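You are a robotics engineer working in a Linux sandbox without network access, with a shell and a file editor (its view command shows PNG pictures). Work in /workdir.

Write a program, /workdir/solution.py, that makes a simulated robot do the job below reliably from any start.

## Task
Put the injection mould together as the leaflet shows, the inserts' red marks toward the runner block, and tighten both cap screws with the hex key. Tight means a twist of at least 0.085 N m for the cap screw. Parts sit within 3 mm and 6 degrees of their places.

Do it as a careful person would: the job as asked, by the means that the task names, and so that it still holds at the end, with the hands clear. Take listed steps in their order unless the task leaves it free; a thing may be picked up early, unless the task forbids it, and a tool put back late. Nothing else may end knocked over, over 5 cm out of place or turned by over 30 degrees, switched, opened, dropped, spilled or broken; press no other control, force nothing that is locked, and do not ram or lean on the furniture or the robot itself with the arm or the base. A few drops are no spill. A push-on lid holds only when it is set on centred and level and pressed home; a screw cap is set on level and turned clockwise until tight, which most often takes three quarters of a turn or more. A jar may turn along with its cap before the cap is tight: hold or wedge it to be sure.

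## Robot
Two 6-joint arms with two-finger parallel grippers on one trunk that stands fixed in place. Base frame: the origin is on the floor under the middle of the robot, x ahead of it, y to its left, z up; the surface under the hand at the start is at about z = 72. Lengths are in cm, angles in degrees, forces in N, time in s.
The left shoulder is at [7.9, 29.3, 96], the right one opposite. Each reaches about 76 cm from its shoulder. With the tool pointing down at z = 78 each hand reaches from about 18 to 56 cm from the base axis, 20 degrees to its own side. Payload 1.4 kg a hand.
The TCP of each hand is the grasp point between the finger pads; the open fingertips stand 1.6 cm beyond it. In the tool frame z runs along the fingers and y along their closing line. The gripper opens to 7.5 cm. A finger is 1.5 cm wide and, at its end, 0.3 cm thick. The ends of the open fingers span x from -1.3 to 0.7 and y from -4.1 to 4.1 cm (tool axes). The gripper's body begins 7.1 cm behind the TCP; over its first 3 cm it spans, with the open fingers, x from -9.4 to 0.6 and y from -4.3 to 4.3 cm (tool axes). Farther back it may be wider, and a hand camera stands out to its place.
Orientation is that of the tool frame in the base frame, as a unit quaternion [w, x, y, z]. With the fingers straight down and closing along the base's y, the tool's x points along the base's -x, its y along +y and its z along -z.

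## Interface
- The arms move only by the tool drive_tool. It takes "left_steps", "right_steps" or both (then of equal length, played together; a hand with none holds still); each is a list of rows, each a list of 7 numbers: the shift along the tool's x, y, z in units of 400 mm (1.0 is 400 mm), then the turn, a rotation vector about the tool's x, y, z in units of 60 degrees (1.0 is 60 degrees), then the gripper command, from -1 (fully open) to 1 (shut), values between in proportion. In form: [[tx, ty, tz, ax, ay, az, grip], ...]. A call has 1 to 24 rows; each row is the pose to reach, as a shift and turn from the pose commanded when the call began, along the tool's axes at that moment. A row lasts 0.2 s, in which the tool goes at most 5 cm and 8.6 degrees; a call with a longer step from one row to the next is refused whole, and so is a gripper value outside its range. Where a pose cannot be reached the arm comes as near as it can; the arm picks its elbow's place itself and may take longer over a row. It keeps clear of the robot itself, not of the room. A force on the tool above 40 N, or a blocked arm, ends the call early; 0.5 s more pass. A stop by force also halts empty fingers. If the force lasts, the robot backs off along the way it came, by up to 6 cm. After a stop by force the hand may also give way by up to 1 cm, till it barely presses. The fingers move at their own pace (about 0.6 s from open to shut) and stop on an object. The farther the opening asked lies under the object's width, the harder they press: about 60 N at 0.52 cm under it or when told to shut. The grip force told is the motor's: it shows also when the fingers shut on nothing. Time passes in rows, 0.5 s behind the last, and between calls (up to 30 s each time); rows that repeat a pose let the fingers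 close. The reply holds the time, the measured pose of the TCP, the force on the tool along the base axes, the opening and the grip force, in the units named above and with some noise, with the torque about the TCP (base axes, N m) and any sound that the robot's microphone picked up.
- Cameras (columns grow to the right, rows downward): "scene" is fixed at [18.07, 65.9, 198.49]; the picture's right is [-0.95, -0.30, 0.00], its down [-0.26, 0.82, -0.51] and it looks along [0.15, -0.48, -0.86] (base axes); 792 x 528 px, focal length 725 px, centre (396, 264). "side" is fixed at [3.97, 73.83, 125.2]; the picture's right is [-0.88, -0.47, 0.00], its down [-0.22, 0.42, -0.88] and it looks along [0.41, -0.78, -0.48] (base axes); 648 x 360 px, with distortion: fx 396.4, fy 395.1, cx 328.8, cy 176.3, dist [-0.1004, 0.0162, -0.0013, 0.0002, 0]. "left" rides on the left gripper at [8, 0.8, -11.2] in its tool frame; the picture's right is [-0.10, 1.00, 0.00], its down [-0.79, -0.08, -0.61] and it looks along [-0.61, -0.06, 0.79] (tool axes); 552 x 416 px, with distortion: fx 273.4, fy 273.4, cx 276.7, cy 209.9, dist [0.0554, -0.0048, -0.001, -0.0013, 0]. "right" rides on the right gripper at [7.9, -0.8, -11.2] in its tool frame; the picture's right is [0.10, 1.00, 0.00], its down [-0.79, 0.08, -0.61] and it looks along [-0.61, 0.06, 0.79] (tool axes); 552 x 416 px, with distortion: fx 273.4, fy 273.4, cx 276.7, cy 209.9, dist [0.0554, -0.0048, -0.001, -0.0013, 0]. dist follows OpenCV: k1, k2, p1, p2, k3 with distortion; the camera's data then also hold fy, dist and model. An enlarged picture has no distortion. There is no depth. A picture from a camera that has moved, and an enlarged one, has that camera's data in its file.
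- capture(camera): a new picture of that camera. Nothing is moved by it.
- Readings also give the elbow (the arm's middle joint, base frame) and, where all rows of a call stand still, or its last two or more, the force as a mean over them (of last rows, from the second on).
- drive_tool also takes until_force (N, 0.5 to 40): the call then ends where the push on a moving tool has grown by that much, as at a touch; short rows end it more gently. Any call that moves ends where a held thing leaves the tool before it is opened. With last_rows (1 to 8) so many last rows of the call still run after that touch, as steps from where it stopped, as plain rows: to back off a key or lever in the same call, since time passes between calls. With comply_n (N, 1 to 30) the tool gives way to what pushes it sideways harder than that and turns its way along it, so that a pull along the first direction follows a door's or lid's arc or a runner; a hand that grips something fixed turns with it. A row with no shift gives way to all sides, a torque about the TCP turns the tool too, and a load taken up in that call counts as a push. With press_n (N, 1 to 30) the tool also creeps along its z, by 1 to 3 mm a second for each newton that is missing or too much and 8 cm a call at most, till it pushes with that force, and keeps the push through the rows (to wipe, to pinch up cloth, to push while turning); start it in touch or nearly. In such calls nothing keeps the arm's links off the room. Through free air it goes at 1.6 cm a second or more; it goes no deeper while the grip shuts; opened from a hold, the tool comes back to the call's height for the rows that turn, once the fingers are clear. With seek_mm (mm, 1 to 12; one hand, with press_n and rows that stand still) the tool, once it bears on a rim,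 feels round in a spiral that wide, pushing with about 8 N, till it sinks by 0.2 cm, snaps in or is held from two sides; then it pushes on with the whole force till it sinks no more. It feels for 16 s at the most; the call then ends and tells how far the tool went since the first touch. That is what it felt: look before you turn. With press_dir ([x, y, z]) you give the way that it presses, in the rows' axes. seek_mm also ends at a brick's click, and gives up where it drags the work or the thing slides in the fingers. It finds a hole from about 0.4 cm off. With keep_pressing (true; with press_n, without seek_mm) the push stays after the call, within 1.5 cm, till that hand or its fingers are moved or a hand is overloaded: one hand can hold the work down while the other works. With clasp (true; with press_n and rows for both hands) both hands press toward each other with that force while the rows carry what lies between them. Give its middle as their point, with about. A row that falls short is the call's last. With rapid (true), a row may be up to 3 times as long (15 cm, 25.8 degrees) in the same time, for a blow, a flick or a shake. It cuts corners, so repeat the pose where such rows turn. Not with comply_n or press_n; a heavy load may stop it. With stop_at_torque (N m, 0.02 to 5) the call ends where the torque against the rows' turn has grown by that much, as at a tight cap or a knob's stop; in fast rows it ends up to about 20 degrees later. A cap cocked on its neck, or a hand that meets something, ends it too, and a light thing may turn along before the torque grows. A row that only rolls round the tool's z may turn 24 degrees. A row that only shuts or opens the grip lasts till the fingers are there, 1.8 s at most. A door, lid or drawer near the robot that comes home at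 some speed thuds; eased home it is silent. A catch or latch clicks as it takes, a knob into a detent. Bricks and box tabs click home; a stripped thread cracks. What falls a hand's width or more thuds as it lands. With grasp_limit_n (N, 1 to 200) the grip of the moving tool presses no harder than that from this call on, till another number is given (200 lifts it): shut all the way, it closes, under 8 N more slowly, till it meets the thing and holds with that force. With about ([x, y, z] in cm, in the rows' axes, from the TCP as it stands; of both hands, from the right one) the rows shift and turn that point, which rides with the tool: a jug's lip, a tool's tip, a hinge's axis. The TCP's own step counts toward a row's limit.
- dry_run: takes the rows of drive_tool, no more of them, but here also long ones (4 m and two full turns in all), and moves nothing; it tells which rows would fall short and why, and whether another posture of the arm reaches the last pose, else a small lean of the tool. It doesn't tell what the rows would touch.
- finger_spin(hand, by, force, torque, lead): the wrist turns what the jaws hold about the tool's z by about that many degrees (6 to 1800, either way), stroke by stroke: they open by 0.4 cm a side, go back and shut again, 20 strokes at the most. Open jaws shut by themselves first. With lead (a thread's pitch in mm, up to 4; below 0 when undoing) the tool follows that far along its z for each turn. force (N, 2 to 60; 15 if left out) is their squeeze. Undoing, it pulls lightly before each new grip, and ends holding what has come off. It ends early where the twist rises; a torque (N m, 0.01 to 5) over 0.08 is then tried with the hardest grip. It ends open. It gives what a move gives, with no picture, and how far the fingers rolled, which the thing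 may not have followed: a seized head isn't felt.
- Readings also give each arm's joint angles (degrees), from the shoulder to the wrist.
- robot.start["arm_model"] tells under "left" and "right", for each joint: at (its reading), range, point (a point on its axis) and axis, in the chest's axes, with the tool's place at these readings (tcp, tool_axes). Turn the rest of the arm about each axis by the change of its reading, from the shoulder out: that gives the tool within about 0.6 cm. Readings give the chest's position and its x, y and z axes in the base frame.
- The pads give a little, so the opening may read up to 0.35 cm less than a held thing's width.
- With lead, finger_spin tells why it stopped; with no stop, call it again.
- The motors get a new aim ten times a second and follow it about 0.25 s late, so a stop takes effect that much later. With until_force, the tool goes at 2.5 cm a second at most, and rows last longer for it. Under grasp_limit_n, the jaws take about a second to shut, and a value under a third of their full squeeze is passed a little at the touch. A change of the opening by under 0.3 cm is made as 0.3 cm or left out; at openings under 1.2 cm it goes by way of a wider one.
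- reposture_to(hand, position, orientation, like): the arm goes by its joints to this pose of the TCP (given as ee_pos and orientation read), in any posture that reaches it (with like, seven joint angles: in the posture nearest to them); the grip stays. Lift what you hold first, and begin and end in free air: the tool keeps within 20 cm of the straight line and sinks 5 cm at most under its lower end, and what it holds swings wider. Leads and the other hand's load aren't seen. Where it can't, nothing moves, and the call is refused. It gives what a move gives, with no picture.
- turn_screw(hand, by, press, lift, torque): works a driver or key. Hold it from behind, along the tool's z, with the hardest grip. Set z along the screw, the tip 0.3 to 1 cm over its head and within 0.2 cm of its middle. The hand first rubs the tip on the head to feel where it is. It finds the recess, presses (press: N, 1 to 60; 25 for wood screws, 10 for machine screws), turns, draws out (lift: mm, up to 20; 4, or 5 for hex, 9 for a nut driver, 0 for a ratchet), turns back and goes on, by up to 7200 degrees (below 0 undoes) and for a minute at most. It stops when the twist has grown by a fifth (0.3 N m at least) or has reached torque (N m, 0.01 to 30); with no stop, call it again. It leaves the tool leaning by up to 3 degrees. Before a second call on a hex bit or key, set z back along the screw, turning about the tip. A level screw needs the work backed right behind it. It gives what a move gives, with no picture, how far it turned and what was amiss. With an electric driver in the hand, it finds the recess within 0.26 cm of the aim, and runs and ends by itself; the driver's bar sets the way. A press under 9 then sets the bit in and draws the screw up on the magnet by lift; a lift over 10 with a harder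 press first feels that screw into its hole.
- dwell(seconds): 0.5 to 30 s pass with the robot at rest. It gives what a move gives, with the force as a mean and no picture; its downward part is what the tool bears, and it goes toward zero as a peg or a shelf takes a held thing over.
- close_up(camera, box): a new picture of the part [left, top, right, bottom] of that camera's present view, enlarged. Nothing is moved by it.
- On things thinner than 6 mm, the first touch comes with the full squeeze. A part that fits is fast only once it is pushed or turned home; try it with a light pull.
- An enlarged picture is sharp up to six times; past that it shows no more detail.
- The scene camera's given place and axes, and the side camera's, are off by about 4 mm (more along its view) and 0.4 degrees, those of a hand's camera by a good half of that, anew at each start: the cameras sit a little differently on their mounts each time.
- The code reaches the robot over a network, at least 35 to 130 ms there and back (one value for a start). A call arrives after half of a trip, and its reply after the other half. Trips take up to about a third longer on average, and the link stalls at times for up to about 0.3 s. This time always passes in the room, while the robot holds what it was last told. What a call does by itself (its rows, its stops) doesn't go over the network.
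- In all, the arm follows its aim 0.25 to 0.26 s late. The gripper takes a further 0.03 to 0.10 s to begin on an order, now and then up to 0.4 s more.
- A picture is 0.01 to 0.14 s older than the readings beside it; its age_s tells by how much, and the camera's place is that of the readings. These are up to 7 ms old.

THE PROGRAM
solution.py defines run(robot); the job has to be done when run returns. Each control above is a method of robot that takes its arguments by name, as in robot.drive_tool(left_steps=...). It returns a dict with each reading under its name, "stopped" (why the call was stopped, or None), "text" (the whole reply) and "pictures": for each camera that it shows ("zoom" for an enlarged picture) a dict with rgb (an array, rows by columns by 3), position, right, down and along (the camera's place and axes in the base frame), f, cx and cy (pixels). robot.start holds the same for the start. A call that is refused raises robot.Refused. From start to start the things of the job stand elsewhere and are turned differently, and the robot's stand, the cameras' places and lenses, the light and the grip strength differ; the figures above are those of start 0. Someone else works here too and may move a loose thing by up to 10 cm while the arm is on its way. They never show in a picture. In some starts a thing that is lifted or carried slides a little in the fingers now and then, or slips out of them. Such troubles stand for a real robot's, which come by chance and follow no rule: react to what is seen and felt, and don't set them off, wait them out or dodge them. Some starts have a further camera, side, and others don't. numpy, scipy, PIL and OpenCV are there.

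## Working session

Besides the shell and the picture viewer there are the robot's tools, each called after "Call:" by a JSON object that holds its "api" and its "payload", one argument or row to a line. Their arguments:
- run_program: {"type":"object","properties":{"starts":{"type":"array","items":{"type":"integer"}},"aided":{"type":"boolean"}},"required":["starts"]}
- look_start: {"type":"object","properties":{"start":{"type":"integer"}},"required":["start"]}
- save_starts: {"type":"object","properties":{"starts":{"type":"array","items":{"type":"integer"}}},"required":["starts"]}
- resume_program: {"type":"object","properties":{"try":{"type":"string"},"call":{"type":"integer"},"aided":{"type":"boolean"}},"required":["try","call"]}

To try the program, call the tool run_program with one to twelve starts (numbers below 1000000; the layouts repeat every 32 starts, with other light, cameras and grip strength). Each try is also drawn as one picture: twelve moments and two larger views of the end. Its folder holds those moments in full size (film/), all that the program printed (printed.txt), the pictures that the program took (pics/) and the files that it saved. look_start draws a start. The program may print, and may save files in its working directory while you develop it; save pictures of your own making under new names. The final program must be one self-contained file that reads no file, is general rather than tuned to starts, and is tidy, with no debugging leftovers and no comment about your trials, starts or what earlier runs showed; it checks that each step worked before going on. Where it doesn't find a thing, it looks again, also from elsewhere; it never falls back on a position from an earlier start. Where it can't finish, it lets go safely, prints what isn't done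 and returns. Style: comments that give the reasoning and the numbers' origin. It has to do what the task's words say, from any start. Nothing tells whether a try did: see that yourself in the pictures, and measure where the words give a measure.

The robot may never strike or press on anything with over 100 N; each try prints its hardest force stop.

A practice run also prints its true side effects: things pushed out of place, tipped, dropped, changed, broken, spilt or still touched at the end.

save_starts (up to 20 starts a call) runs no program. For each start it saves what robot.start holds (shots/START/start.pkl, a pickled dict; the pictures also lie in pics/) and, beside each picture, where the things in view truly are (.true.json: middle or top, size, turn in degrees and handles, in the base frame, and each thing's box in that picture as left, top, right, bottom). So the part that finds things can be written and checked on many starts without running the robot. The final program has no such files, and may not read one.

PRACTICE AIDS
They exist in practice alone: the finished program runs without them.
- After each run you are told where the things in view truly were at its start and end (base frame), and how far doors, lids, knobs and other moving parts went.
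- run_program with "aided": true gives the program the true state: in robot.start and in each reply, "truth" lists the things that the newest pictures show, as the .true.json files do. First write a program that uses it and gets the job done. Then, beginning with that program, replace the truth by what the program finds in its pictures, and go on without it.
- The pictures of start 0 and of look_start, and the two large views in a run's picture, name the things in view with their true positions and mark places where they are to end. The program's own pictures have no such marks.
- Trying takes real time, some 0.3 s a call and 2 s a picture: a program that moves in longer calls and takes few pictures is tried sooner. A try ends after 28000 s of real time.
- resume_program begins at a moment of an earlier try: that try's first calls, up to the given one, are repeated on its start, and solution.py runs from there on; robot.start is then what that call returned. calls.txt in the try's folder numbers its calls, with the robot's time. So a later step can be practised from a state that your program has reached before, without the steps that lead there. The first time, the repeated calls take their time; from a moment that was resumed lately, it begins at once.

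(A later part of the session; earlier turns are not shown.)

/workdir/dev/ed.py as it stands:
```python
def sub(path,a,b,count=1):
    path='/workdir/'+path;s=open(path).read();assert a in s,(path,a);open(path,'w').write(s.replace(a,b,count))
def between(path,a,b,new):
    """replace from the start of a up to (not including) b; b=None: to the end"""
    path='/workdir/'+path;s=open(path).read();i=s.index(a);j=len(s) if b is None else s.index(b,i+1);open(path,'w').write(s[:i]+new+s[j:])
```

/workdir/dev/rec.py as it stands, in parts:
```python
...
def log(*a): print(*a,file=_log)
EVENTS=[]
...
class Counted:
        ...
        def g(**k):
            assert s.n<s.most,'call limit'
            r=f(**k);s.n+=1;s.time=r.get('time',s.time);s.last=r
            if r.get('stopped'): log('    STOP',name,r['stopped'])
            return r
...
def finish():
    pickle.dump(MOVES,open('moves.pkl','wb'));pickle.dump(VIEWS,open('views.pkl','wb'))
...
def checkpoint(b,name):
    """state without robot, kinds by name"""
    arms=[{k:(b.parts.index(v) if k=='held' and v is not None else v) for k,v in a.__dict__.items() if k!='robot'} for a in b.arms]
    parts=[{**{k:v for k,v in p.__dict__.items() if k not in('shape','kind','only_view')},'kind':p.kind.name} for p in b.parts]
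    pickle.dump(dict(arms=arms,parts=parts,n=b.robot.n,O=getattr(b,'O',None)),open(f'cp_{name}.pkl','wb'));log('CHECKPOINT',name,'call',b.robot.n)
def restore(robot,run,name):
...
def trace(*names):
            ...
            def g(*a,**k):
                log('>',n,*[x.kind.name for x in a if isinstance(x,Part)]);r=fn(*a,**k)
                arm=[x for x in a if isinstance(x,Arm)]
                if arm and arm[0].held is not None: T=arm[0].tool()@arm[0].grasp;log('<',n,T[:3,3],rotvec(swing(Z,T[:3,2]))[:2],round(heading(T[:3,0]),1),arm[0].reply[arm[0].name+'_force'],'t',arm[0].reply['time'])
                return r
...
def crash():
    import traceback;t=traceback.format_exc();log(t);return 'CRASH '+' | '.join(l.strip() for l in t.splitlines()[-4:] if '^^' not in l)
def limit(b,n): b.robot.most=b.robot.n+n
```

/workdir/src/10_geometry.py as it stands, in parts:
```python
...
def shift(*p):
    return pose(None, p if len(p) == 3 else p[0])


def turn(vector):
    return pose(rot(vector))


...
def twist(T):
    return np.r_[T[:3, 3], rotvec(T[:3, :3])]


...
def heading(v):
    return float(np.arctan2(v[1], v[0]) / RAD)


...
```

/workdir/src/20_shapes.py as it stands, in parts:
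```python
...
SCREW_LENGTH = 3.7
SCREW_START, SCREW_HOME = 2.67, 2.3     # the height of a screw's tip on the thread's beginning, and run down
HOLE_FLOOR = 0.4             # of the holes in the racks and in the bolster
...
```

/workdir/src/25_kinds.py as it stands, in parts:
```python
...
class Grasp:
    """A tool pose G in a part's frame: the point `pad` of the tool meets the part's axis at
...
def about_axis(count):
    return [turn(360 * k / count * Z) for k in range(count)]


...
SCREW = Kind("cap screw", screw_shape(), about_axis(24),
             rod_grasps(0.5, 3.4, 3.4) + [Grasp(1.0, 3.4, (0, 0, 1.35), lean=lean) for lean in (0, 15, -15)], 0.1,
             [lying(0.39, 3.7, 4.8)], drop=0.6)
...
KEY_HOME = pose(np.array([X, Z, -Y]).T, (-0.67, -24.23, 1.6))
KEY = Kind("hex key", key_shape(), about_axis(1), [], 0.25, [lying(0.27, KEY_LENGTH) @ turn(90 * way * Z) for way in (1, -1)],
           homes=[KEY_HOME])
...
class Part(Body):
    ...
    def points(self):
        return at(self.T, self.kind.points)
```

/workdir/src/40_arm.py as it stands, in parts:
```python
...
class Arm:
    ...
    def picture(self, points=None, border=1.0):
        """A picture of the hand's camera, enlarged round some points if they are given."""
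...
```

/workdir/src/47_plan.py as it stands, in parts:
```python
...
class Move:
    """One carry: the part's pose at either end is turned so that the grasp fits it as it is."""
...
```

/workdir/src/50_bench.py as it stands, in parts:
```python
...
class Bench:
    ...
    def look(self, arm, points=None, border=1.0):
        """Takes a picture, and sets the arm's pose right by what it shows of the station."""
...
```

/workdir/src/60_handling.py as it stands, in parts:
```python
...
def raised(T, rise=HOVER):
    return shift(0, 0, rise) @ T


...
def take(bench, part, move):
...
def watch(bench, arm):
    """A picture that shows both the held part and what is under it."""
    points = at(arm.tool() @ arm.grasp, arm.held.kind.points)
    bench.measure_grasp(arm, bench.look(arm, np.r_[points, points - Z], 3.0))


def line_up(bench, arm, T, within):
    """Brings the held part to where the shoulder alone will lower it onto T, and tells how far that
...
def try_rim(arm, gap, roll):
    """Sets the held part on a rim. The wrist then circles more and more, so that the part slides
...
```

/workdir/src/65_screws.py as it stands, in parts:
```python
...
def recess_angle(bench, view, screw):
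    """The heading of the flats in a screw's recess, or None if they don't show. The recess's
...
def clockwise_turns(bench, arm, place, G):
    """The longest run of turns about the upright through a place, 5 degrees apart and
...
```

```bash
cd /workdir; cat runs/032_start0/log.txt; sed -n '/CHECKPOINT 14/,$p' runs/031_start0/log.txt | sed -n 1,75p
```

```text
0 7 7/0.92 6/0.92 6/0.92 6/0.92
0 7 0/1.11 10/0.90 9/0.90 10/0.90
0 7 28/0.86 27/0.86 27/0.86 27/0.86
0 7 33/0.86 33/0.86 33/0.86 33/0.86
0 3 22/0.88 21/0.88 21/0.88 21/0.86
0 3 32/0.86 33/0.86 32/0.86 32/0.86
0 3 33/0.84 33/0.84 34/0.84 34/0.84
0.95 200 2/0.94 2/0.94 2/0.94 2/0.94
0.9 200 3/0.92 2/0.92 3/0.92 3/0.92
0.9 200 4/0.92 4/0.92 4/0.92 4/0.92
0.85 200 36/0.86 35/0.86 36/0.86 36/0.86
0.85 200 33/0.86 33/0.86 33/0.86 33/0.86
    STOP drive_tool stopped in row 2 (right hand): the held thing left the tool; the commanded pose is now the measured one
0.85 200 33/0.86 34/0.86 0/1.26 33/0.86
0.8 200 35/0.86 36/0.86 35/0.86 35/0.86
0.8 200 11/0.90 11/0.90 11/0.90 12/0.90
0.7 200 41/0.84 41/0.84 40/0.84 41/0.84
0.8 7 21/0.88 20/0.88 21/0.88 21/0.88
0.8 7 0/1.07 53/0.84 53/0.84 53/0.84
0.7 7 23/0.86 23/0.86 23/0.86 24/0.86
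0.7 7 1/0.97 32/0.86 32/0.86 32/0.86
0.6 7 33/0.86 33/0.86 33/0.86 33/0.86
0.6 7 33/0.86 33/0.86 33/0.86 33/0.86
CHECKPOINT 14 call 1070
  grip before 0.2 2.25
    follow 31 [  7.55 -36.51  47.06 -33.88 -35.61 149.91] err [-0.15  0.39  0.45 -0.31  0.43 -1.11] tip [-0.34 -0.11 -0.41]
  look #25 right t=1356.4 ok=True 432/472 [ 0.1   0.02 -0.1  -0.32  0.17  0.  ]
  track #26 cap screw True 0.79/67 [-0.03 -0.05 -0.11  0.03 -0.05  0.  ]
RECESS [-0.05 -6.97  2.8 ] -18.457434574567458 [([39.4, -14.6, 77.5], 90.0), ([39.4, -7.5, 77.3], -24.0), ([39.4, -21.5, 77.3], 42.0)] 1356.4
    follow 2 [ 0.23  1.01  1.01 -2.85 -0.23  1.02] err [-0.14 -0.2   0.71 -0.14 -0.18  0.17] tip [-0.28 -0.27 -0.13]
  look  right t=1358.1 ok=True 417/480 [-0.03 -0.02 -0.06  0.25  0.33 -0.29]
    jerk [-0.8   0.31 -0.  ] -> [ 0.02 -0.06  0.05 -0.71  0.5   0.  ]
  look  right t=1359.2 ok=True 414/478 [ 0.01  0.03  0.02 -0.08 -0.01  0.02]
    follow 2 [-0.05  2.27 -0.12 -1.58 -0.03 -0.28] err [ 0.01 -0.26  0.13 -0.51  0.01  0.18] tip [0.19 0.09 0.1 ]
  look  right t=1360.7 ok=True 337/389 [-0.06 -0.02  0.15  0.15 -0.06 -0.09]
    jerk [ 0.48 -0.   -0.  ] -> [ 0.07 -0.05  0.03  0.6  -0.01 -0.  ]
  look  right t=1361.8 ok=True 341/397 [ 0.03 -0.01  0.05  0.05  0.01  0.06]
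  grip before 0.1 1.93
    follow 42 [ -14.72   -0.2     0.29    0.1    -0.17 -195.59] err [-0.12 -0.12  0.6  -1.09 -0.1   1.18] tip [ 0.01 -0.09 -0.14]
  grip before 22.2 0.86
    follow 4 [-0.03 -3.33 -2.01  5.34  0.    0.03] err [-0.02  0.08  0.43 -0.66  0.02 -0.04] tip [-0.02 -0.01 -0.19]
    follow 37 [ 33.41  12.5  -21.17   9.58   0.28 190.65] err [ 0.09 -0.24  0.68 -0.25  0.22 -0.05] tip [-0.27 -0.07 -0.13]
  look #27 right t=1395.9 ok=True 535/552 [-0.03  0.07 -0.11 -0.43 -0.19  0.24]
  track #28 cap screw True 0.84/74 [-0.02  0.03 -0.01 -0.02  0.02 -0.  ]
RECESS [-0.03  7.02  2.67] -25.370375238876914 [([39.4, -14.6, 77.5], 90.0), ([39.4, -7.5, 77.3], -24.0)] 1395.9
    follow 3 [-0.02  1.3   0.92 -2.84 -0.39  0.23] err [ 0.09 -0.22  0.64 -0.08 -0.03 -0.12] tip [-0.27 -0.17 -0.1 ]
  look  right t=1397.8 ok=True 327/363 [-0.03  0.03 -0.01  0.55  0.15 -0.18]
    jerk [-0.78 -0.   -0.  ] -> [ 0.13 -0.06  0.03 -0.79  0.02 -0.  ]
  look  right t=1398.9 ok=True 328/369 [ 0.11  0.02 -0.   -0.24  0.    0.06]
    follow 3 [-0.14  2.07 -0.35 -0.92  0.15 -0.06] err [ 0.03 -0.47  0.35 -0.77  0.14  0.06] tip [0.13 0.21 0.17]
  look  right t=1400.6 ok=True 329/345 [-0.05 -0.04 -0.07 -0.2  -0.1  -0.18]
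    follow 1 [-0.13  0.17  0.65 -0.13 -0.23 -0.15] err [ 0.13 -0.21  0.02 -0.09  0.13  0.15] tip [-0.01  0.16  0.12]
  look  right t=1402.0 ok=True 329/349 [-0.03 -0.    0.   -0.01  0.   -0.01]
  grip before 0.1 1.97
    follow 42 [ -12.54   -1.04    2.16   -0.34    0.21 -197.87] err [-0.1  -0.35  0.52 -0.98 -0.13  1.47] tip [ 0.1  -0.04  0.04]
  grip before 30.0 0.84
    follow 4 [-0.04 -2.74 -1.97  4.71  0.    0.04] err [ 0.05  0.02  0.66 -0.81  0.01 -0.14] tip [-0.08 -0.01 -0.26]
    follow 38 [ -6.05 -10.03  15.27  -3.95  -0.08 199.95] err [-0.05  0.04  0.61 -0.27 -0.12 -0.75] tip [-0.31 -0.21 -0.24]
  look #29 right t=1435.5 ok=True 398/453 [ 0.14 -0.03  0.06 -0.06 -0.35  0.56]
  track #30 cap screw True 0.84/69 [ 0.03 -0.03 -0.15  0.04  0.06 -0.  ]
RECESS [-0.05 -6.97  2.67] 10.323790257495213 [([39.3, -14.5, 77.5], 90.0), ([39.4, -7.5, 77.3], 129.0), ([39.4, -21.5, 77.3], -170.0)] 1435.5
    follow 2 [ 0.49  1.19  0.76 -2.45 -0.22  0.86] err [-0.09 -0.08  0.92 -0.48 -0.07  0.24] tip [-0.33 -0.22 -0.28]
  look  right t=1437.2 ok=True 427/484 [ 0.08  0.01 -0.08  0.27  0.26 -0.05]
    jerk [-0.89  0.44 -0.  ] -> [ 0.01 -0.03  0.03 -0.36  0.6  -0.01]
  look  right t=1438.3 ok=True 419/477 [ 0.01  0.03  0.   -0.08  0.01  0.02]
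    jerk [-0.63 -0.   -0.  ] -> [-0.02  0.02 -0.   -0.71 -0.01  0.  ]
  look  right t=1439.5 ok=True 408/472 [-0.01  0.01 -0.01 -0.02  0.03 -0.02]
    follow 2 [ 0.11  2.19 -0.29 -0.98 -0.24 -0.29] err [ 0.07 -0.18  0.31 -0.41 -0.27  0.09] tip [ 0.03 -0.02  0.02]
  look  right t=1441.0 ok=True 329/389 [-0.12 -0.06  0.22  0.29 -0.01 -0.18]
    follow 1 [-0.24  0.04 -0.69  1.21  0.23 -0.11] err [ 0.04 -0.05  0.56 -0.63  0.17  0.11] tip [-0.12  0.03 -0.18]
  look  right t=1442.3 ok=True 335/396 [ 0.04 -0.03  0.03  0.18 -0.04  0.07]
    follow 1 [-0.04  0.03 -0.93  1.19 -0.23 -0.04] err [ 0.05 -0.04  0.64 -0.68 -0.17  0.04] tip [-0.12 -0.07 -0.18]
  look  right t=1443.7 ok=True 328/387 [-0.02  0.02  0.02 -0.01 -0.05  0.01]
  grip before 0.0 1.95
    follow 42 [ -15.04   -0.6     0.88   -0.59    0.42 -194.97] err [-0.18 -0.14  0.66 -1.24 -0.03  1.37] tip [ 0.02 -0.1  -0.14]
  grip before 32.9 0.86
    follow 4 [-0.03 -3.34 -2.02  5.36  0.    0.03] err [-0.02 -0.32  0.64 -0.57  0.02  0.07] tip [-0.12 -0.02 -0.06]
    follow 37 [ 33.87  13.38 -22.13  10.38  -0.31 189.92] err [-0.1  -0.38  0.64  0.02  0.    0.18] tip [-0.18 -0.26 -0.01]
  look #31 right t=1476.8 ok=True 546/559 [ 0.02  0.08 -0.19 -0.71 -0.03 -0.15]
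  track #32 cap screw True 0.83/71 [ 0.02 -0.04 -0.14  0.06  0.03  0.  ]
RECESS [-0.03  7.02  2.67] 9.438111663376102 [([39.3, -14.5, 77.5], 90.0), ([39.4, -7.5, 77.3], 129.0)] 1476.8
    follow 3 [ 0.15  1.33  1.32 -3.64  0.   -0.39] err [ 0.08 -0.14  0.67 -0.26 -0.09  0.09] tip [-0.21 -0.16 -0.16]
  look  right t=1478.6 ok=True 344/368 [ 0.12  0.01 -0.03  0.07  0.04  0.12]
    jerk [-0.6   0.29  0.  ] -> [-0.13 -0.04  0.   -0.68  0.28 -0.  ]
  look  right t=1479.7 ok=True 336/359 [-0.06  0.02  0.01 -0.02  0.09 -0.09]
    follow 2 [ 0.11  1.7   0.13 -1.33 -0.07 -0.11] err [ 0.02 -0.63  1.14 -0.38 -0.02  0.11] tip [-0.29 -0.26 -0.01]
  look  right t=1481.3 ok=True 329/355 [ 0.04 -0.02 -0.03  0.06  0.09  0.06]
    jerk [-0.8  0.   0. ] -> [-0.03 -0.06  0.04 -0.08 -0.01 -0.  ]
  look  right t=1482.4 ok=True 328/357 [-0.02  0.02  0.02 -0.05 -0.03 -0.02]
    jerk [-0.8  0.   0. ] -> [-0.01  0.   -0.01 -0.01 -0.    0.  ]
  look  right t=1483.5 ok=True 336/359 [-0.01 -0.    0.01 -0.01 -0.02 -0.04]
    jerk [-0.79  0.    0.  ] -> [ 0.01 -0.01  0.    0.01  0.   -0.  ]
  look  right t=1484.6 ok=True 338/357 [ 0.01  0.    0.    0.    0.01 -0.01]
    jerk [-0.79  0.    0.  ] -> [ 0.02  0.    0.03 -0.08 -0.09 -0.  ]
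  look  right t=1485.8 ok=True 335/356 [-0.02  0.02 -0.   -0.02 -0.05 -0.  ]
    jerk [-0.79  0.   -0.  ] -> [-0.03 -0.02  0.05 -0.03 -0.01  0.01]
  look  right t=1486.9 ok=True 338/355 [-0.02 -0.02 -0.01  0.02 -0.04 -0.03]
    jerk [-0.79  0.   -0.  ] -> [ 0.02 -0.04  0.02 -0.01  0.02  0.  ]
```

```bash
cd /workdir
./p - <<'E'
from ed import *
sub('src/20_shapes.py','SCREW_START, SCREW_HOME = 2.67, 2.3 ','SCREW_START, SCREW_HOME = 2.7, 2.29 ')
sub('src/25_kinds.py','about_axis(1), [], 0.25,','about_axis(1), [Grasp(0.5, 5.0, (0, 0, 1.2), yaw=-60, lean=-60)], 0.25,')
E
cat > solution.py <<'E'
import sys; sys.path.insert(0,'/workdir/dev')
import rec;from rec import *
rec.trace('take','fit_in','lay_down','line_up','try_rim','back_off','press_down','let_go','recover','search','watch','second_look');from rec import *
def tr(r): return [(t['centre'],t['yaw'],t['tilt']) for t in r.get('truth',[]) if t['name'] in('cap screw','hex key')]
def run(robot):
    b=restore(robot,'031_start0','16');out=''
    rec.limit(b,200)
    try:
        a=b.arms[1];key=[p for p in b.parts if p.kind is KEY][0];g=KEY.grasps[0];log(key.T);key.T=KEY_HOME
        screw=min([p for p in b.parts if p.kind is SCREW],key=lambda p:p.T[1,3])
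        b.go(a,raised(shift(0,-7,SCREW_HOME)@SCREW.grasps[14].G,3));b.look(a);ang=recess_angle(b,a.picture(screw.points()),screw);log('recess',ang,tr(b.robot.last))
        take(b,key,Move(a,g,KEY_HOME,KEY_HOME,(2.1,2.1),True));log(a.opening,tr(b.robot.last),twist(a.grasp@g.G));checkpoint(b,'taken')
        turns=clockwise_turns(b,a,(0,-7,6.0),g.G);h0=heading(turns[0][:3,0]);log(h0,len(turns))
        yaw=h0-10-(h0-10+30-ang)%60;goal=shift(0,-7,5.99)@turn(yaw*Z);log('yaw',yaw)
        b.go(a,raised(goal,2)@inv(a.grasp));b.look(a);watch(b,a);log(tr(b.robot.last))
        gap=line_up(b,a,goal,(0.05,2.0));log(gap,tr(b.robot.last));checkpoint(b,'lined')
        for cam,box in(('scene',None),('left',None)): b.robot.capture(camera=cam)
        try_rim(a,gap,1.0);watch(b,a);log(tr(b.robot.last));checkpoint(b,'tried')
    except Setback as e: out+=f' SETBACK {e}'
    except Exception: out+=crash()
    finally: finish();print(out,EVENTS)
E
```

```text
(no output)
```

Call:
{"api": "resume_program", "payload": {
  "try": "031_start0",
  "call": 1630,
  "aided": true
}}

```text
start 0: the program ran to its end; ended at 2135 s after 24 calls; force stops 0; side effects: none; picture: runs/033_start0/film.png
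truly, at the start (base frame, cm): guide pillar middle [49.0, 24.5, 76.0], turned -90.0 degrees; guide pillar middle [49.0, 20.0, 76.0], turned -90.0 degrees; guide pillar middle [49.0, 15.5, 76.0], turned -90.0 degrees; guide pillar middle [49.0, 11.0, 76.0], turned -90.0 degrees; brass sprue pin middle [41.5, 10.6, 74.9], turned -90.0 degrees; runner block middle [53.2, 7.0, 74.0], turned -175.0 degrees; cavity insert middle [34.0, 34.3, 73.2], turned -102.0 degrees; cavity insert middle [54.4, 21.2, 74.0], turned -73.0 degrees; core pin middle [30.2, 8.7, 74.1], turned 115.0 degrees; core pin middle [54.7, 30.9, 73.3], turned -41.0 degrees; core pin middle [31.3, 25.0, 74.1], turned -170.0 degrees; core pin middle [22.0, 5.7, 73.3], turned 125.0 degrees; mould plate middle [52.6, -28.0, 73.5], turned 85.0 degrees; sprue bush middle [32.0, -45.0, 75.4], turned -90.0 degrees; locating ring middle [28.1, -63.5, 72.5], turned 159.0 degrees; cap screw middle [54.1, -47.0, 73.2], turned 37.0 degrees
truly, at the end (base frame, cm): guide pillar middle [37.9, -5.5, 76.2], turned 145.0 degrees; guide pillar middle [37.8, -23.5, 76.2], turned -83.0 degrees; guide pillar middle [41.1, -5.5, 76.2], turned -40.0 degrees; guide pillar middle [41.0, -23.5, 76.2], turned -125.0 degrees; mould plate middle [39.5, -14.4, 77.5], turned 90.0 degrees; sprue bush middle [39.4, -14.5, 78.2], turned 20.0 degrees; locating ring middle [39.4, -14.5, 78.7], turned -112.0 degrees; hex key middle [40.3, -43.5, 74.4], turned -90.0 degrees; mould bolster middle [39.4, -14.5, 74.2], turned -90.0 degrees; mould board middle [40.0, -14.5, 73.7], turned -90.0 degrees
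 SETBACK the right hand doesn't get to its place []
```

```bash
cd /workdir; cat runs/033_start0/log.txt | cut -c1-220
```

```text
[[  1.     0.     0.    -0.72]
 [  0.    -0.01  -1.   -24.25]
 [ -0.     1.    -0.01   1.69]
 [  0.     0.     0.     1.  ]]
    follow 13 [-18.63  -1.61   3.68  -3.54   0.37 -71.77] err [-0.33 -0.11  0.65 -0.52  0.2   0.78] tip [-0.12 -0.23 -0.18]
  look #1 right t=2114.9 ok=True 441/494 [ 0.15 -0.15  0.05 -0.11 -0.16  0.17]
  track #2 cap screw True 0.93/45 [-0.02 -0.15 -0.07  0.11 -0.04  0.  ]
recess -22.403689655952565 [([39.5, -7.5, 76.9], -87.0, 0), ([39.4, -21.5, 76.9], -24.0, 0), ([40.3, -43.5, 74.4], -90.0, 0)]
> take hex key
    follow 24 [-58.78  11.47   8.44 -15.61  40.41 -21.71] err [-0.21  0.1  -0.21  0.6  -0.72  0.71] tip [-0.26 -0.14 -0.14]
  look #3 right t=2123.5 ok=True 268/270 [-0.17 -0.11 -0.04  0.26 -0.18  0.41]
  track #4 hex key True 0.94/126 [ 0.05 -0.06 -0.03 -0.2  -0.15  0.05]
    follow 4 [ 0.48  3.37  0.71 -5.13  0.97 -0.87] err [-0.16  0.09 -0.22  0.74  0.16  0.37] tip [-0.12  0.01  0.08]
  track #5 hex key True 0.97/181 [ 0.03 -0.06  0.02 -0.09  0.26  0.06]
    follow 3 [ 0.16  2.3  -0.45 -2.15 -0.09 -0.01] err [-0.19 -0.24 -0.76  0.86  0.1   0.01] tip [ 0.2  -0.33  0.36]
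  track #6 hex key True 0.97/177 [ 0.05 -0.06  0.03 -0.1   0.02  0.1 ]
    follow 2 [ 0.25  0.35  1.33 -1.61 -0.08 -0.07] err [-0.42 -0.32 -1.    1.11  0.68  0.17] tip [ 0.29 -0.46  0.58]
  track #7 hex key True 0.98/178 [ 0.03 -0.05 -0.03 -0.05  0.11  0.07]
    follow 2 [ 0.44  0.31  1.37 -1.34 -0.66 -0.05] err [-0.46 -0.31 -1.05  0.86  0.96  0.05] tip [ 0.42 -0.52  0.63]
  track #8 hex key True 0.98/165 [ 0.02 -0.08 -0.06  0.03  0.23  0.11]
    jerk [0.96 0.39 0.  ] -> [-0.21 -0.01 -0.04  0.77  0.19 -0.  ]
  track #9 hex key True 0.97/176 [ 0.05 -0.04  0.08 -0.04 -0.36  0.09]
    jerk [0.42 0.32 0.  ] -> [-0.17 -0.01  0.    0.81  0.52 -0.  ]
  track #10 hex key True 0.98/174 [ 0.03 -0.03  0.1  -0.07 -0.18  0.07]
    jerk [-0.4 -0.   0. ] -> [-0.02  0.03 -0.01 -0.72 -0.02  0.  ]
  track #11 hex key True 0.98/176 [-0.02 -0.04 -0.03 -0.05 -0.07  0.05]
    jerk [ 0.44 -0.    0.  ] -> [-0.01  0.01 -0.01  0.69 -0.01  0.  ]
  track #12 hex key True 0.98/176 [ 0.02 -0.04 -0.   -0.01  0.03  0.06]
```

```bash
cd /workdir; wc -l src/*.py dev/*.py; cat src/00_head.py src/10_geometry.py src/20_shapes.py
```

```text
    12 src/00_head.py
   225 src/10_geometry.py
   152 src/20_shapes.py
   131 src/25_kinds.py
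   226 src/30_vision.py
   265 src/40_arm.py
    90 src/45_room.py
    97 src/47_plan.py
   106 src/50_bench.py
   357 src/55_finding.py
   237 src/60_handling.py
    95 src/65_screws.py
    67 src/70_job.py
    22 dev/c1.py
    34 dev/c2.py
    26 dev/c3.py
     9 dev/c4.py
     5 dev/ed.py
    35 dev/exp.py
    17 dev/fk0.py
    14 dev/h1.py
    14 dev/h2.py
    14 dev/k1.py
    16 dev/k2.py
    10 dev/k3.py
    51 dev/kin.py
    15 dev/lag.py
    22 dev/lag2.py
    23 dev/lag3.py
    24 dev/lib.py
    15 dev/m1.py
    29 dev/m2.py
    30 dev/m3.py
    27 dev/m4.py
    26 dev/m5.py
    96 dev/par.py
   112 dev/rec.py
     9 dev/sh.py
    29 dev/t_plan.py
    47 dev/util.py
    20 dev/why.py
  2851 total
"""Puts the injection mould together and tightens its two cap screws."""
import functools
import itertools

import cv2
import numpy as np
from scipy.spatial import ConvexHull
from scipy.spatial.transform import Rotation


class Setback(Exception):
    """A step didn't work out; it can be tried again from what is then seen."""
# ---------------------------------------------------------------- geometry
# Lengths are in cm and angles in degrees. A pose is a 4 x 4 matrix; a twist
# is a shift and a rotation vector, six numbers.

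RAD = np.pi / 180
X, Y, Z = np.eye(3)
DOWN = np.diag([-1.0, 1.0, -1.0])   # fingers down, camera toward the robot


def norm(v):
    return float(np.linalg.norm(v))


def unit(v):
    v = np.asarray(v, float)
    return v / (np.linalg.norm(v, axis=-1, keepdims=True) + 1e-12)


def rot(vector):
    return cv2.Rodrigues(np.asarray(vector, float) * RAD)[0]


def rotvec(R):
    skew = np.array([R[2, 1] - R[1, 2], R[0, 2] - R[2, 0], R[1, 0] - R[0, 1]]) / 2
    angle = np.arctan2(norm(skew), (np.trace(R) - 1) / 2)
    return unit(skew) * angle / RAD if angle < 3 else Rotation.from_matrix(R).as_rotvec() / RAD


def pose(R=None, p=(0, 0, 0)):
    T = np.eye(4)
    T[:3, 3] = p
    if R is not None:
        T[:3, :3] = R
    return T


def shift(*p):
    return pose(None, p if len(p) == 3 else p[0])


def turn(vector):
    return pose(rot(vector))


def inv(T):
    return pose(T[:3, :3].T, -T[:3, :3].T @ T[:3, 3])


def at(T, points):
    return np.asarray(points, float) @ T[:3, :3].T + T[:3, 3]


def from_twist(v):
    return pose(rot(v[3:]), v[:3])


def twist(T):
    return np.r_[T[:3, 3], rotvec(T[:3, :3])]


def carried(covariance, T):
    """The covariance of a twist in one frame, in another frame in which that one lies at T."""
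    A = np.kron(np.eye(2), T[:3, :3])
    A[:3, 3:] = np.cross(T[:3, 3], T[:3, :3].T).T * RAD
    return A @ covariance @ A.T


def spread(*sigmas):
    return np.diag(np.array(sigmas, float) ** 2)


def angle_between(a, b):
    return float(np.arctan2(norm(np.cross(a, b)), np.dot(a, b)) / RAD)


def swing(a, b):
    """The least rotation that takes direction a to direction b."""
    axis = np.cross(a, b)
    if norm(axis) < 1e-9:
        axis = np.cross(a, X if abs(a[0]) < 0.9 else Y)
    return rot(unit(axis) * angle_between(a, b))


def turn_about(point, R):
    return pose(R, point - R @ point)


def heading(v):
    return float(np.arctan2(v[1], v[0]) / RAD)


def wrap(angle, period=360):
    return (angle + period / 2) % period - period / 2


def weights(*sigmas):
    return np.diag(1 / np.array(sigmas, float) ** 2)


def circle(radius, z=0.0, centre=(0, 0), n=12):
    a = np.arange(n) * 2 * np.pi / n
    return np.c_[centre[0] + radius * np.cos(a), centre[1] + radius * np.sin(a), np.full(n, z)]


class Solid:
    """A convex body, kept as its faces (outward normal, offset) and a ball that holds it."""

    def __init__(self, corners):
        self.corners = np.asarray(corners, float)
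        self.faces = np.unique(ConvexHull(self.corners).equations.round(5), axis=0)
        self.centre = (self.corners.min(0) + self.corners.max(0)) / 2
        self.radius = np.linalg.norm(self.corners - self.centre, axis=1).max()

    def clearance(self, points):
        """Distance of each point from the body (too small off its edges), below 0 inside."""
        return (points @ self.faces[:, :3].T + self.faces[:, 3]).max(-1)

    def hides(self, points, eye, margin):
        a = points @ self.faces[:, :3].T + self.faces[:, 3] - margin
        b = self.faces[:, :3] @ eye + self.faces[:, 3] - margin
        t = a / np.where(np.abs(a - b) < 1e-9, 1e-9, a - b)
        enter = np.where((a > 0) & (b <= 0), t, 0).max(1)
        leave = np.where((a <= 0) & (b > 0), t, 1).min(1)
        return (enter < leave) & ~((a > 0) & (b > 0)).any(1)


def box(x, y, z):
    return Solid(list(itertools.product(x, y, z)))


class Crowd:
    """Many solids at their poses, for measuring many points' distances from them at once."""

    def __init__(self, placed):
        faces = [solid.faces @ inv(T) for solid, T in placed]
        self.firsts = np.cumsum([0] + [len(f) for f in faces[:-1]])
        self.faces = np.concatenate(faces).astype(np.float32)

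    def clearance(self, points):
        beyond = self.faces[:, :3] @ points.T.astype(np.float32) + self.faces[:, 3:]
        return np.maximum.reduceat(beyond, self.firsts).min(0)


class Shape:
    """What a camera can see of a thing: sample points along its edges, the sides
    of its round parts, and the solids that hide other things or are in a hand's way.

    An edge point has a tangent, an outward direction, and a shade: 1 where the
    inner side is known to be the darker, -1 the lighter, 0 where light decides.
    """

    def __init__(self, black=False):
        self.black = black     # such a thing shows only its outline against the background
        self.edges = np.zeros((0, 11))
        self.rods = []
        self.solids = []

    def add(self, points, tangents, outward, shade, step):
        n = len(points)
        self.edges = np.r_[self.edges, np.c_[points, np.broadcast_to(tangents, (n, 3)),
                                             np.broadcast_to(outward, (n, 3)),
                                             np.full(n, shade), np.full(n, step)]]
        return self

    def line(self, a, b, outward, shade=0):
        a, b = np.asarray(a, float), np.asarray(b, float)
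        n = max(2, int(norm(b - a) / 0.07))
        points = a + np.outer((np.arange(n) + 1) / (n + 1), b - a)
        return self.add(points, unit(b - a), outward, shade, norm(b - a) / n)

    def outline(self, corners, shade=0):
        corners = np.asarray(corners, float)
        for a, b in zip(corners, np.roll(corners, -1, 0)):
            away, along = (a + b) / 2 - corners.mean(0), unit(b - a)
            self.line(a, b, unit(away - along * (away @ along)), shade)
        return self

    def rectangle(self, x, y, z, shade=0):
        return self.outline([(x[0], y[0], z), (x[1], y[0], z), (x[1], y[1], z), (x[0], y[1], z)], shade)

    def rim(self, radius, z, centre=(0, 0), shade=1):
        """With a radius below 0, outward is toward the centre."""
        n = int(np.clip(abs(radius) * 110, 24, 120))
        outward = circle(1.0, n=n)
        return self.add(circle(radius, z, centre, n), np.cross(Z, outward), outward, shade, 2 * np.pi * abs(radius) / n)

    def block(self, x, y, z, foot=True, solid=True, shade=0):
        self.rectangle(x, y, z[1], shade)
        if foot:
            self.rectangle(x, y, z[0])
        for a, b in itertools.product(x, y):
            self.line((a, b, z[0]), (a, b, z[1]), unit([a - np.mean(x), b - np.mean(y), 0]))
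        if solid:
            self.solids.append(box(x, y, z))
        return self

    def rod(self, radius, a, b, shade=0, solid=True):
        a, b = np.asarray(a, float), np.asarray(b, float)
        self.rods.append((radius, a, b, shade))
        if solid:
            section = circle(radius) @ swing(Z, unit(b - a)).T
            self.solids.append(Solid(np.r_[section + a, section + b]))
        return self

    def seen_from(self, eye):
        """All edge points, with the outlines that the round parts show to this eye."""
        sides = Shape()
        for radius, a, b, shade in self.rods:
            axis = unit(b - a)
            toward = eye - a - axis * ((eye - a) @ axis)
            c = radius / max(norm(toward), radius * 1.01)
            for side in (-1, 1):
                outward = c * unit(toward) + side * np.sqrt(1 - c * c) * np.cross(axis, unit(toward))
                sides.line(a + radius * outward, b + radius * outward, outward, shade)
        return np.r_[self.edges, sides.edges]


class Body:
    """A shape at a pose. It hides what lies behind it or within the margin of its outline."""

    def __init__(self, shape, T, margin=0.08):
        self.shape, self.T, self.margin = shape, T, margin
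        self.seen = 0          # edge points that were in view in the last fit
        self.length = 0.0      # of the edges that they stand for
        self.match = 0.0       # the share of them that lay on an edge of the picture
# ---------------------------------------------------------------- the things
# The station's frame has its origin on the mat under the middle of the bolster, y along
# the bolster (to the robot's left) and z up. Sizes were measured in enlarged pictures.
# A part's own frame has its origin in the middle of the face that goes down in the mould.

TABLE = -0.8                 # the mat is this thick
MAT_X, MAT_Y = (-16.0, 16.9), (-43.0, 43.0)
BOLSTER_TOP, POCKET_FLOOR, INSERT_TOP, PLATE_TOP = 2.8, 1.6, 4.0, 5.4
PILLAR_HOLES = [(x, y) for x in (1.6, -1.6) for y in (-9.0, 9.0)]
CORE_HOLES = [(x, y) for x in (0.85, -0.85) for y in (-4.3, 4.3)]
SCREW_HOLES = [(0.0, -7.0), (0.0, 7.0)]
PIN_RACK_HOLES = [(2.0, 25.1 + 3.6 * k) for k in range(5)]
PILLAR_RACK_HOLES = [(9.5, 25.5 + 4.5 * k) for k in range(4)]
SCREW_RACK_HOLES = [(-7.5, -22.17), (-7.5, -26.0)]
PIN_RACK_TOP, PILLAR_RACK_TOP, SCREW_RACK_TOP = 1.4, 2.18, 2.56
SCREW_LENGTH = 3.7
SCREW_START, SCREW_HOME = 2.7, 2.29     # the height of a screw's tip on the thread's beginning, and run down
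HOLE_FLOOR = 0.4             # of the holes in the racks and in the bolster


def span(half, middle=0.0):
    return middle - half, middle + half


def mat_shape():
    shape = Shape().block(MAT_X, MAT_Y, (TABLE, 0), foot=False)
    shape.solids.append(box(span(60), span(90), (TABLE - 5, TABLE)))
    return shape


def racks_shape():
    shape = Shape()
    for x, y, top in [((0.7, 3.3), (23.3, 41.3), PIN_RACK_TOP), ((8.0, 11.0), (23.5, 41.0), PILLAR_RACK_TOP),
                      ((-9.1, -5.9), (-32.7, -20.36), SCREW_RACK_TOP),
                      ((-1.65, 3.55), (-34.52, -32.52), 1.32), ((-1.65, 0.73), (-27.0, -26.0), 1.32)]:
        shape.block(x, y, (0, top), foot=False, shade=-1)
    for centre in PIN_RACK_HOLES:
        shape.rim(0.455, PIN_RACK_TOP, centre)
    for centre in SCREW_RACK_HOLES:
        shape.rim(0.35, SCREW_RACK_TOP, centre)
    return shape


def bolster_shape():
    shape = Shape().block(span(4.5), span(11.5), (0, BOLSTER_TOP), foot=False, solid=False)
    for centre in PILLAR_HOLES:
        shape.rim(0.615, BOLSTER_TOP, centre)
    for centre in SCREW_HOLES:
        shape.rim(0.3, BOLSTER_TOP, centre)
    for y in (span(2.14, -3.6), span(1.14), span(2.14, 3.6)):
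        shape.rectangle(span(2.14), y, BOLSTER_TOP)
    shape.rim(0.415, POCKET_FLOOR)
    # The floor, and the walls round and between the pockets.
    shape.solids += [box(span(4.5), span(11.5), (0, POCKET_FLOOR))]
    for side in (-1, 1):
        for x, y in [((2.14 * side, 4.5 * side), span(11.5)), (span(2.14), (5.74 * side, 11.5 * side)),
                     (span(2.14), (1.14 * side, 1.46 * side))]:
            shape.solids.append(box(x, y, (POCKET_FLOOR, BOLSTER_TOP)))
    return shape


def pin_shape(radius, length, chamfer):
    shape = Shape().rod(radius, (0, 0, chamfer), (0, 0, length - chamfer))
    for z, inward in ((0, chamfer), (length, -chamfer)):
        shape.rim(radius - chamfer, z, shade=0).rim(radius, z + inward, shade=0)
    return shape


def insert_shape():
    """The red marks lie on the side toward -x."""
    shape = Shape().block(span(2.1), span(2.1), (0.11, 2.4))
    for side in (-1, 1):
        shape.rim(0.42, 2.2, (0.7, 0.85 * side), shade=0)
        shape.rectangle((-2.08, -1.71), (0.4 * side, 1.6 * side), 2.42)
    shape.solids = [box(span(2.1), span(2.1), (0, 2.2)), box((-2.1, -1.7), span(2.1), (0, 2.4))]
    return shape


def runner_shape():
    shape = Shape().block(span(1.1), span(2.1), (0.08, 2.4))
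    shape.solids = [box(span(1.1), span(2.1), (0, 2.4))]
    for x, y in itertools.product((-1, 1), span(0.23)):      # the groove across its top
        shape.line((0.45 * x, y, 2.4), (1.1 * x, y, 2.4), Y).line((1.1 * x, y, 2.4), (1.1 * x, y, 2.2), Y)
        shape.line((1.1 * x, y, 2.2), (1.1 * x, 0, 2.2), Z)
    return shape.rim(0.46, 2.4).rim(0.46, 0)


def plate_shape():
    shape = Shape().block(span(2.8), span(10.5), (0, 1.4))
    for radius, centres in ((0.65, PILLAR_HOLES), (0.475, CORE_HOLES), (0.335, SCREW_HOLES), (0.615, [(0, 0)])):
        for centre in centres:
            shape.rim(radius, 1.4, centre, shade=0)
    return shape


def screw_shape():
    shape = Shape(black=True).rod(0.293, (0, 0, 0.1), (0, 0, 3.1), 1).rod(0.486, (0, 0, 3.1), (0, 0, 3.69), 1)
    return shape.rim(0.22, 0.02).rim(0.29, 0.11).rim(0.486, 3.1).rim(0.48, 3.7)


def bush_shape():
    shape = Shape().rod(0.6, (0, 0, 0.1), (0, 0, 1.4)).rod(1.3, (0, 0, 1.4), (0, 0, 2.68))
    for radius, z in ((0.5, 0), (1.3, 1.4), (1.3, 2.68), (1.18, 2.8), (0.67, 2.8)):
        shape.rim(radius, z, shade=0)
    return shape


def ring_shape():
    shape = Shape(black=True).rod(2.4, (0, 0, 0), (0, 0, 1.1), 1, solid=False)
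    for radius, z in itertools.product((2.4, -1.33), (0, 1.1)):
        shape.rim(radius, z)
    inner, outer = circle(1.36), circle(2.4)
    for k in range(12):
        wedge = np.r_[inner[[k - 1, k]], outer[[k - 1, k]]]
        shape.solids.append(Solid(np.r_[wedge, wedge + 1.1 * Z]))
    return shape


KEY_LENGTH, KEY_ARM = 9.26, 3.34      # to the middle of the bend, from either end


def key_shape():
    """The long arm stands on the origin; the short one points along +x."""
    shape = Shape(black=True).rod(0.27, (0, 0, 0), (0, 0, KEY_LENGTH - 0.7), 1)
    shape.rod(0.27, (0.7, 0, KEY_LENGTH), (KEY_ARM, 0, KEY_LENGTH), 1).rim(0.27, 0)
    section = circle(0.27, n=6)[:, [2, 1, 0]] + (KEY_ARM, 0, KEY_LENGTH)
    shape.outline(section, 1).solids.append(box((-0.2, 0.7), span(0.25), (KEY_LENGTH - 0.7, KEY_LENGTH + 0.2)))
    return shape


# One finger in the tool's axes: (x, z) round its face, and its thickness there.
FINGER_TIP = [(0.6, 1.6, 0.3), (-0.5, 1.6, 0.3), (-1.4, 0.7, 0.45), (-2.66, -1.13, 0.77), (0.6, -1.13, 0.77)]
FINGER_ROOT = [(0.6, -1.13, 0.77), (-2.66, -1.13, 0.77), (-5.1, -3.5, 1.75), (-7, -4.5, 2.2), (0.6, -6.1, 2.9), (-7, -6.1, 2.4)]


@functools.lru_cache(None)
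def hand_shape(opening):
    """The fingers at an opening, and the gripper's body as far as the hand's camera sees it."""
    shape = Shape()
    for side in (-1, 1):
        def point(x, z, thickness=0.0):
            return x, side * (opening / 2 + thickness), z
        for piece in (FINGER_TIP, FINGER_ROOT):
            shape.solids.append(Solid([point(*p) for p in piece] + [point(*p[:2]) for p in piece]))
        outer = [point(0.58, 1.4, 0.33), point(0.6, -1.13, 0.77), point(0.6, -3.5, 1.75)]
        inner = [point(0.4, 1.61), point(-0.5, 1.61), point(-1.39, 0.7), point(-3.05, -1.7)]
        for points, outward in ((outer, side * Y), (inner, -side * Y)):
                shape.line(a, b, outward, 1)
        shape.line(point(0.58, 1.6, 0.03), point(0.58, 1.6, 0.2), Z, 1)
    shape.solids += [box((-9.4, 0.9), span(5.5), (-10, -5.3))]
    return shape
```

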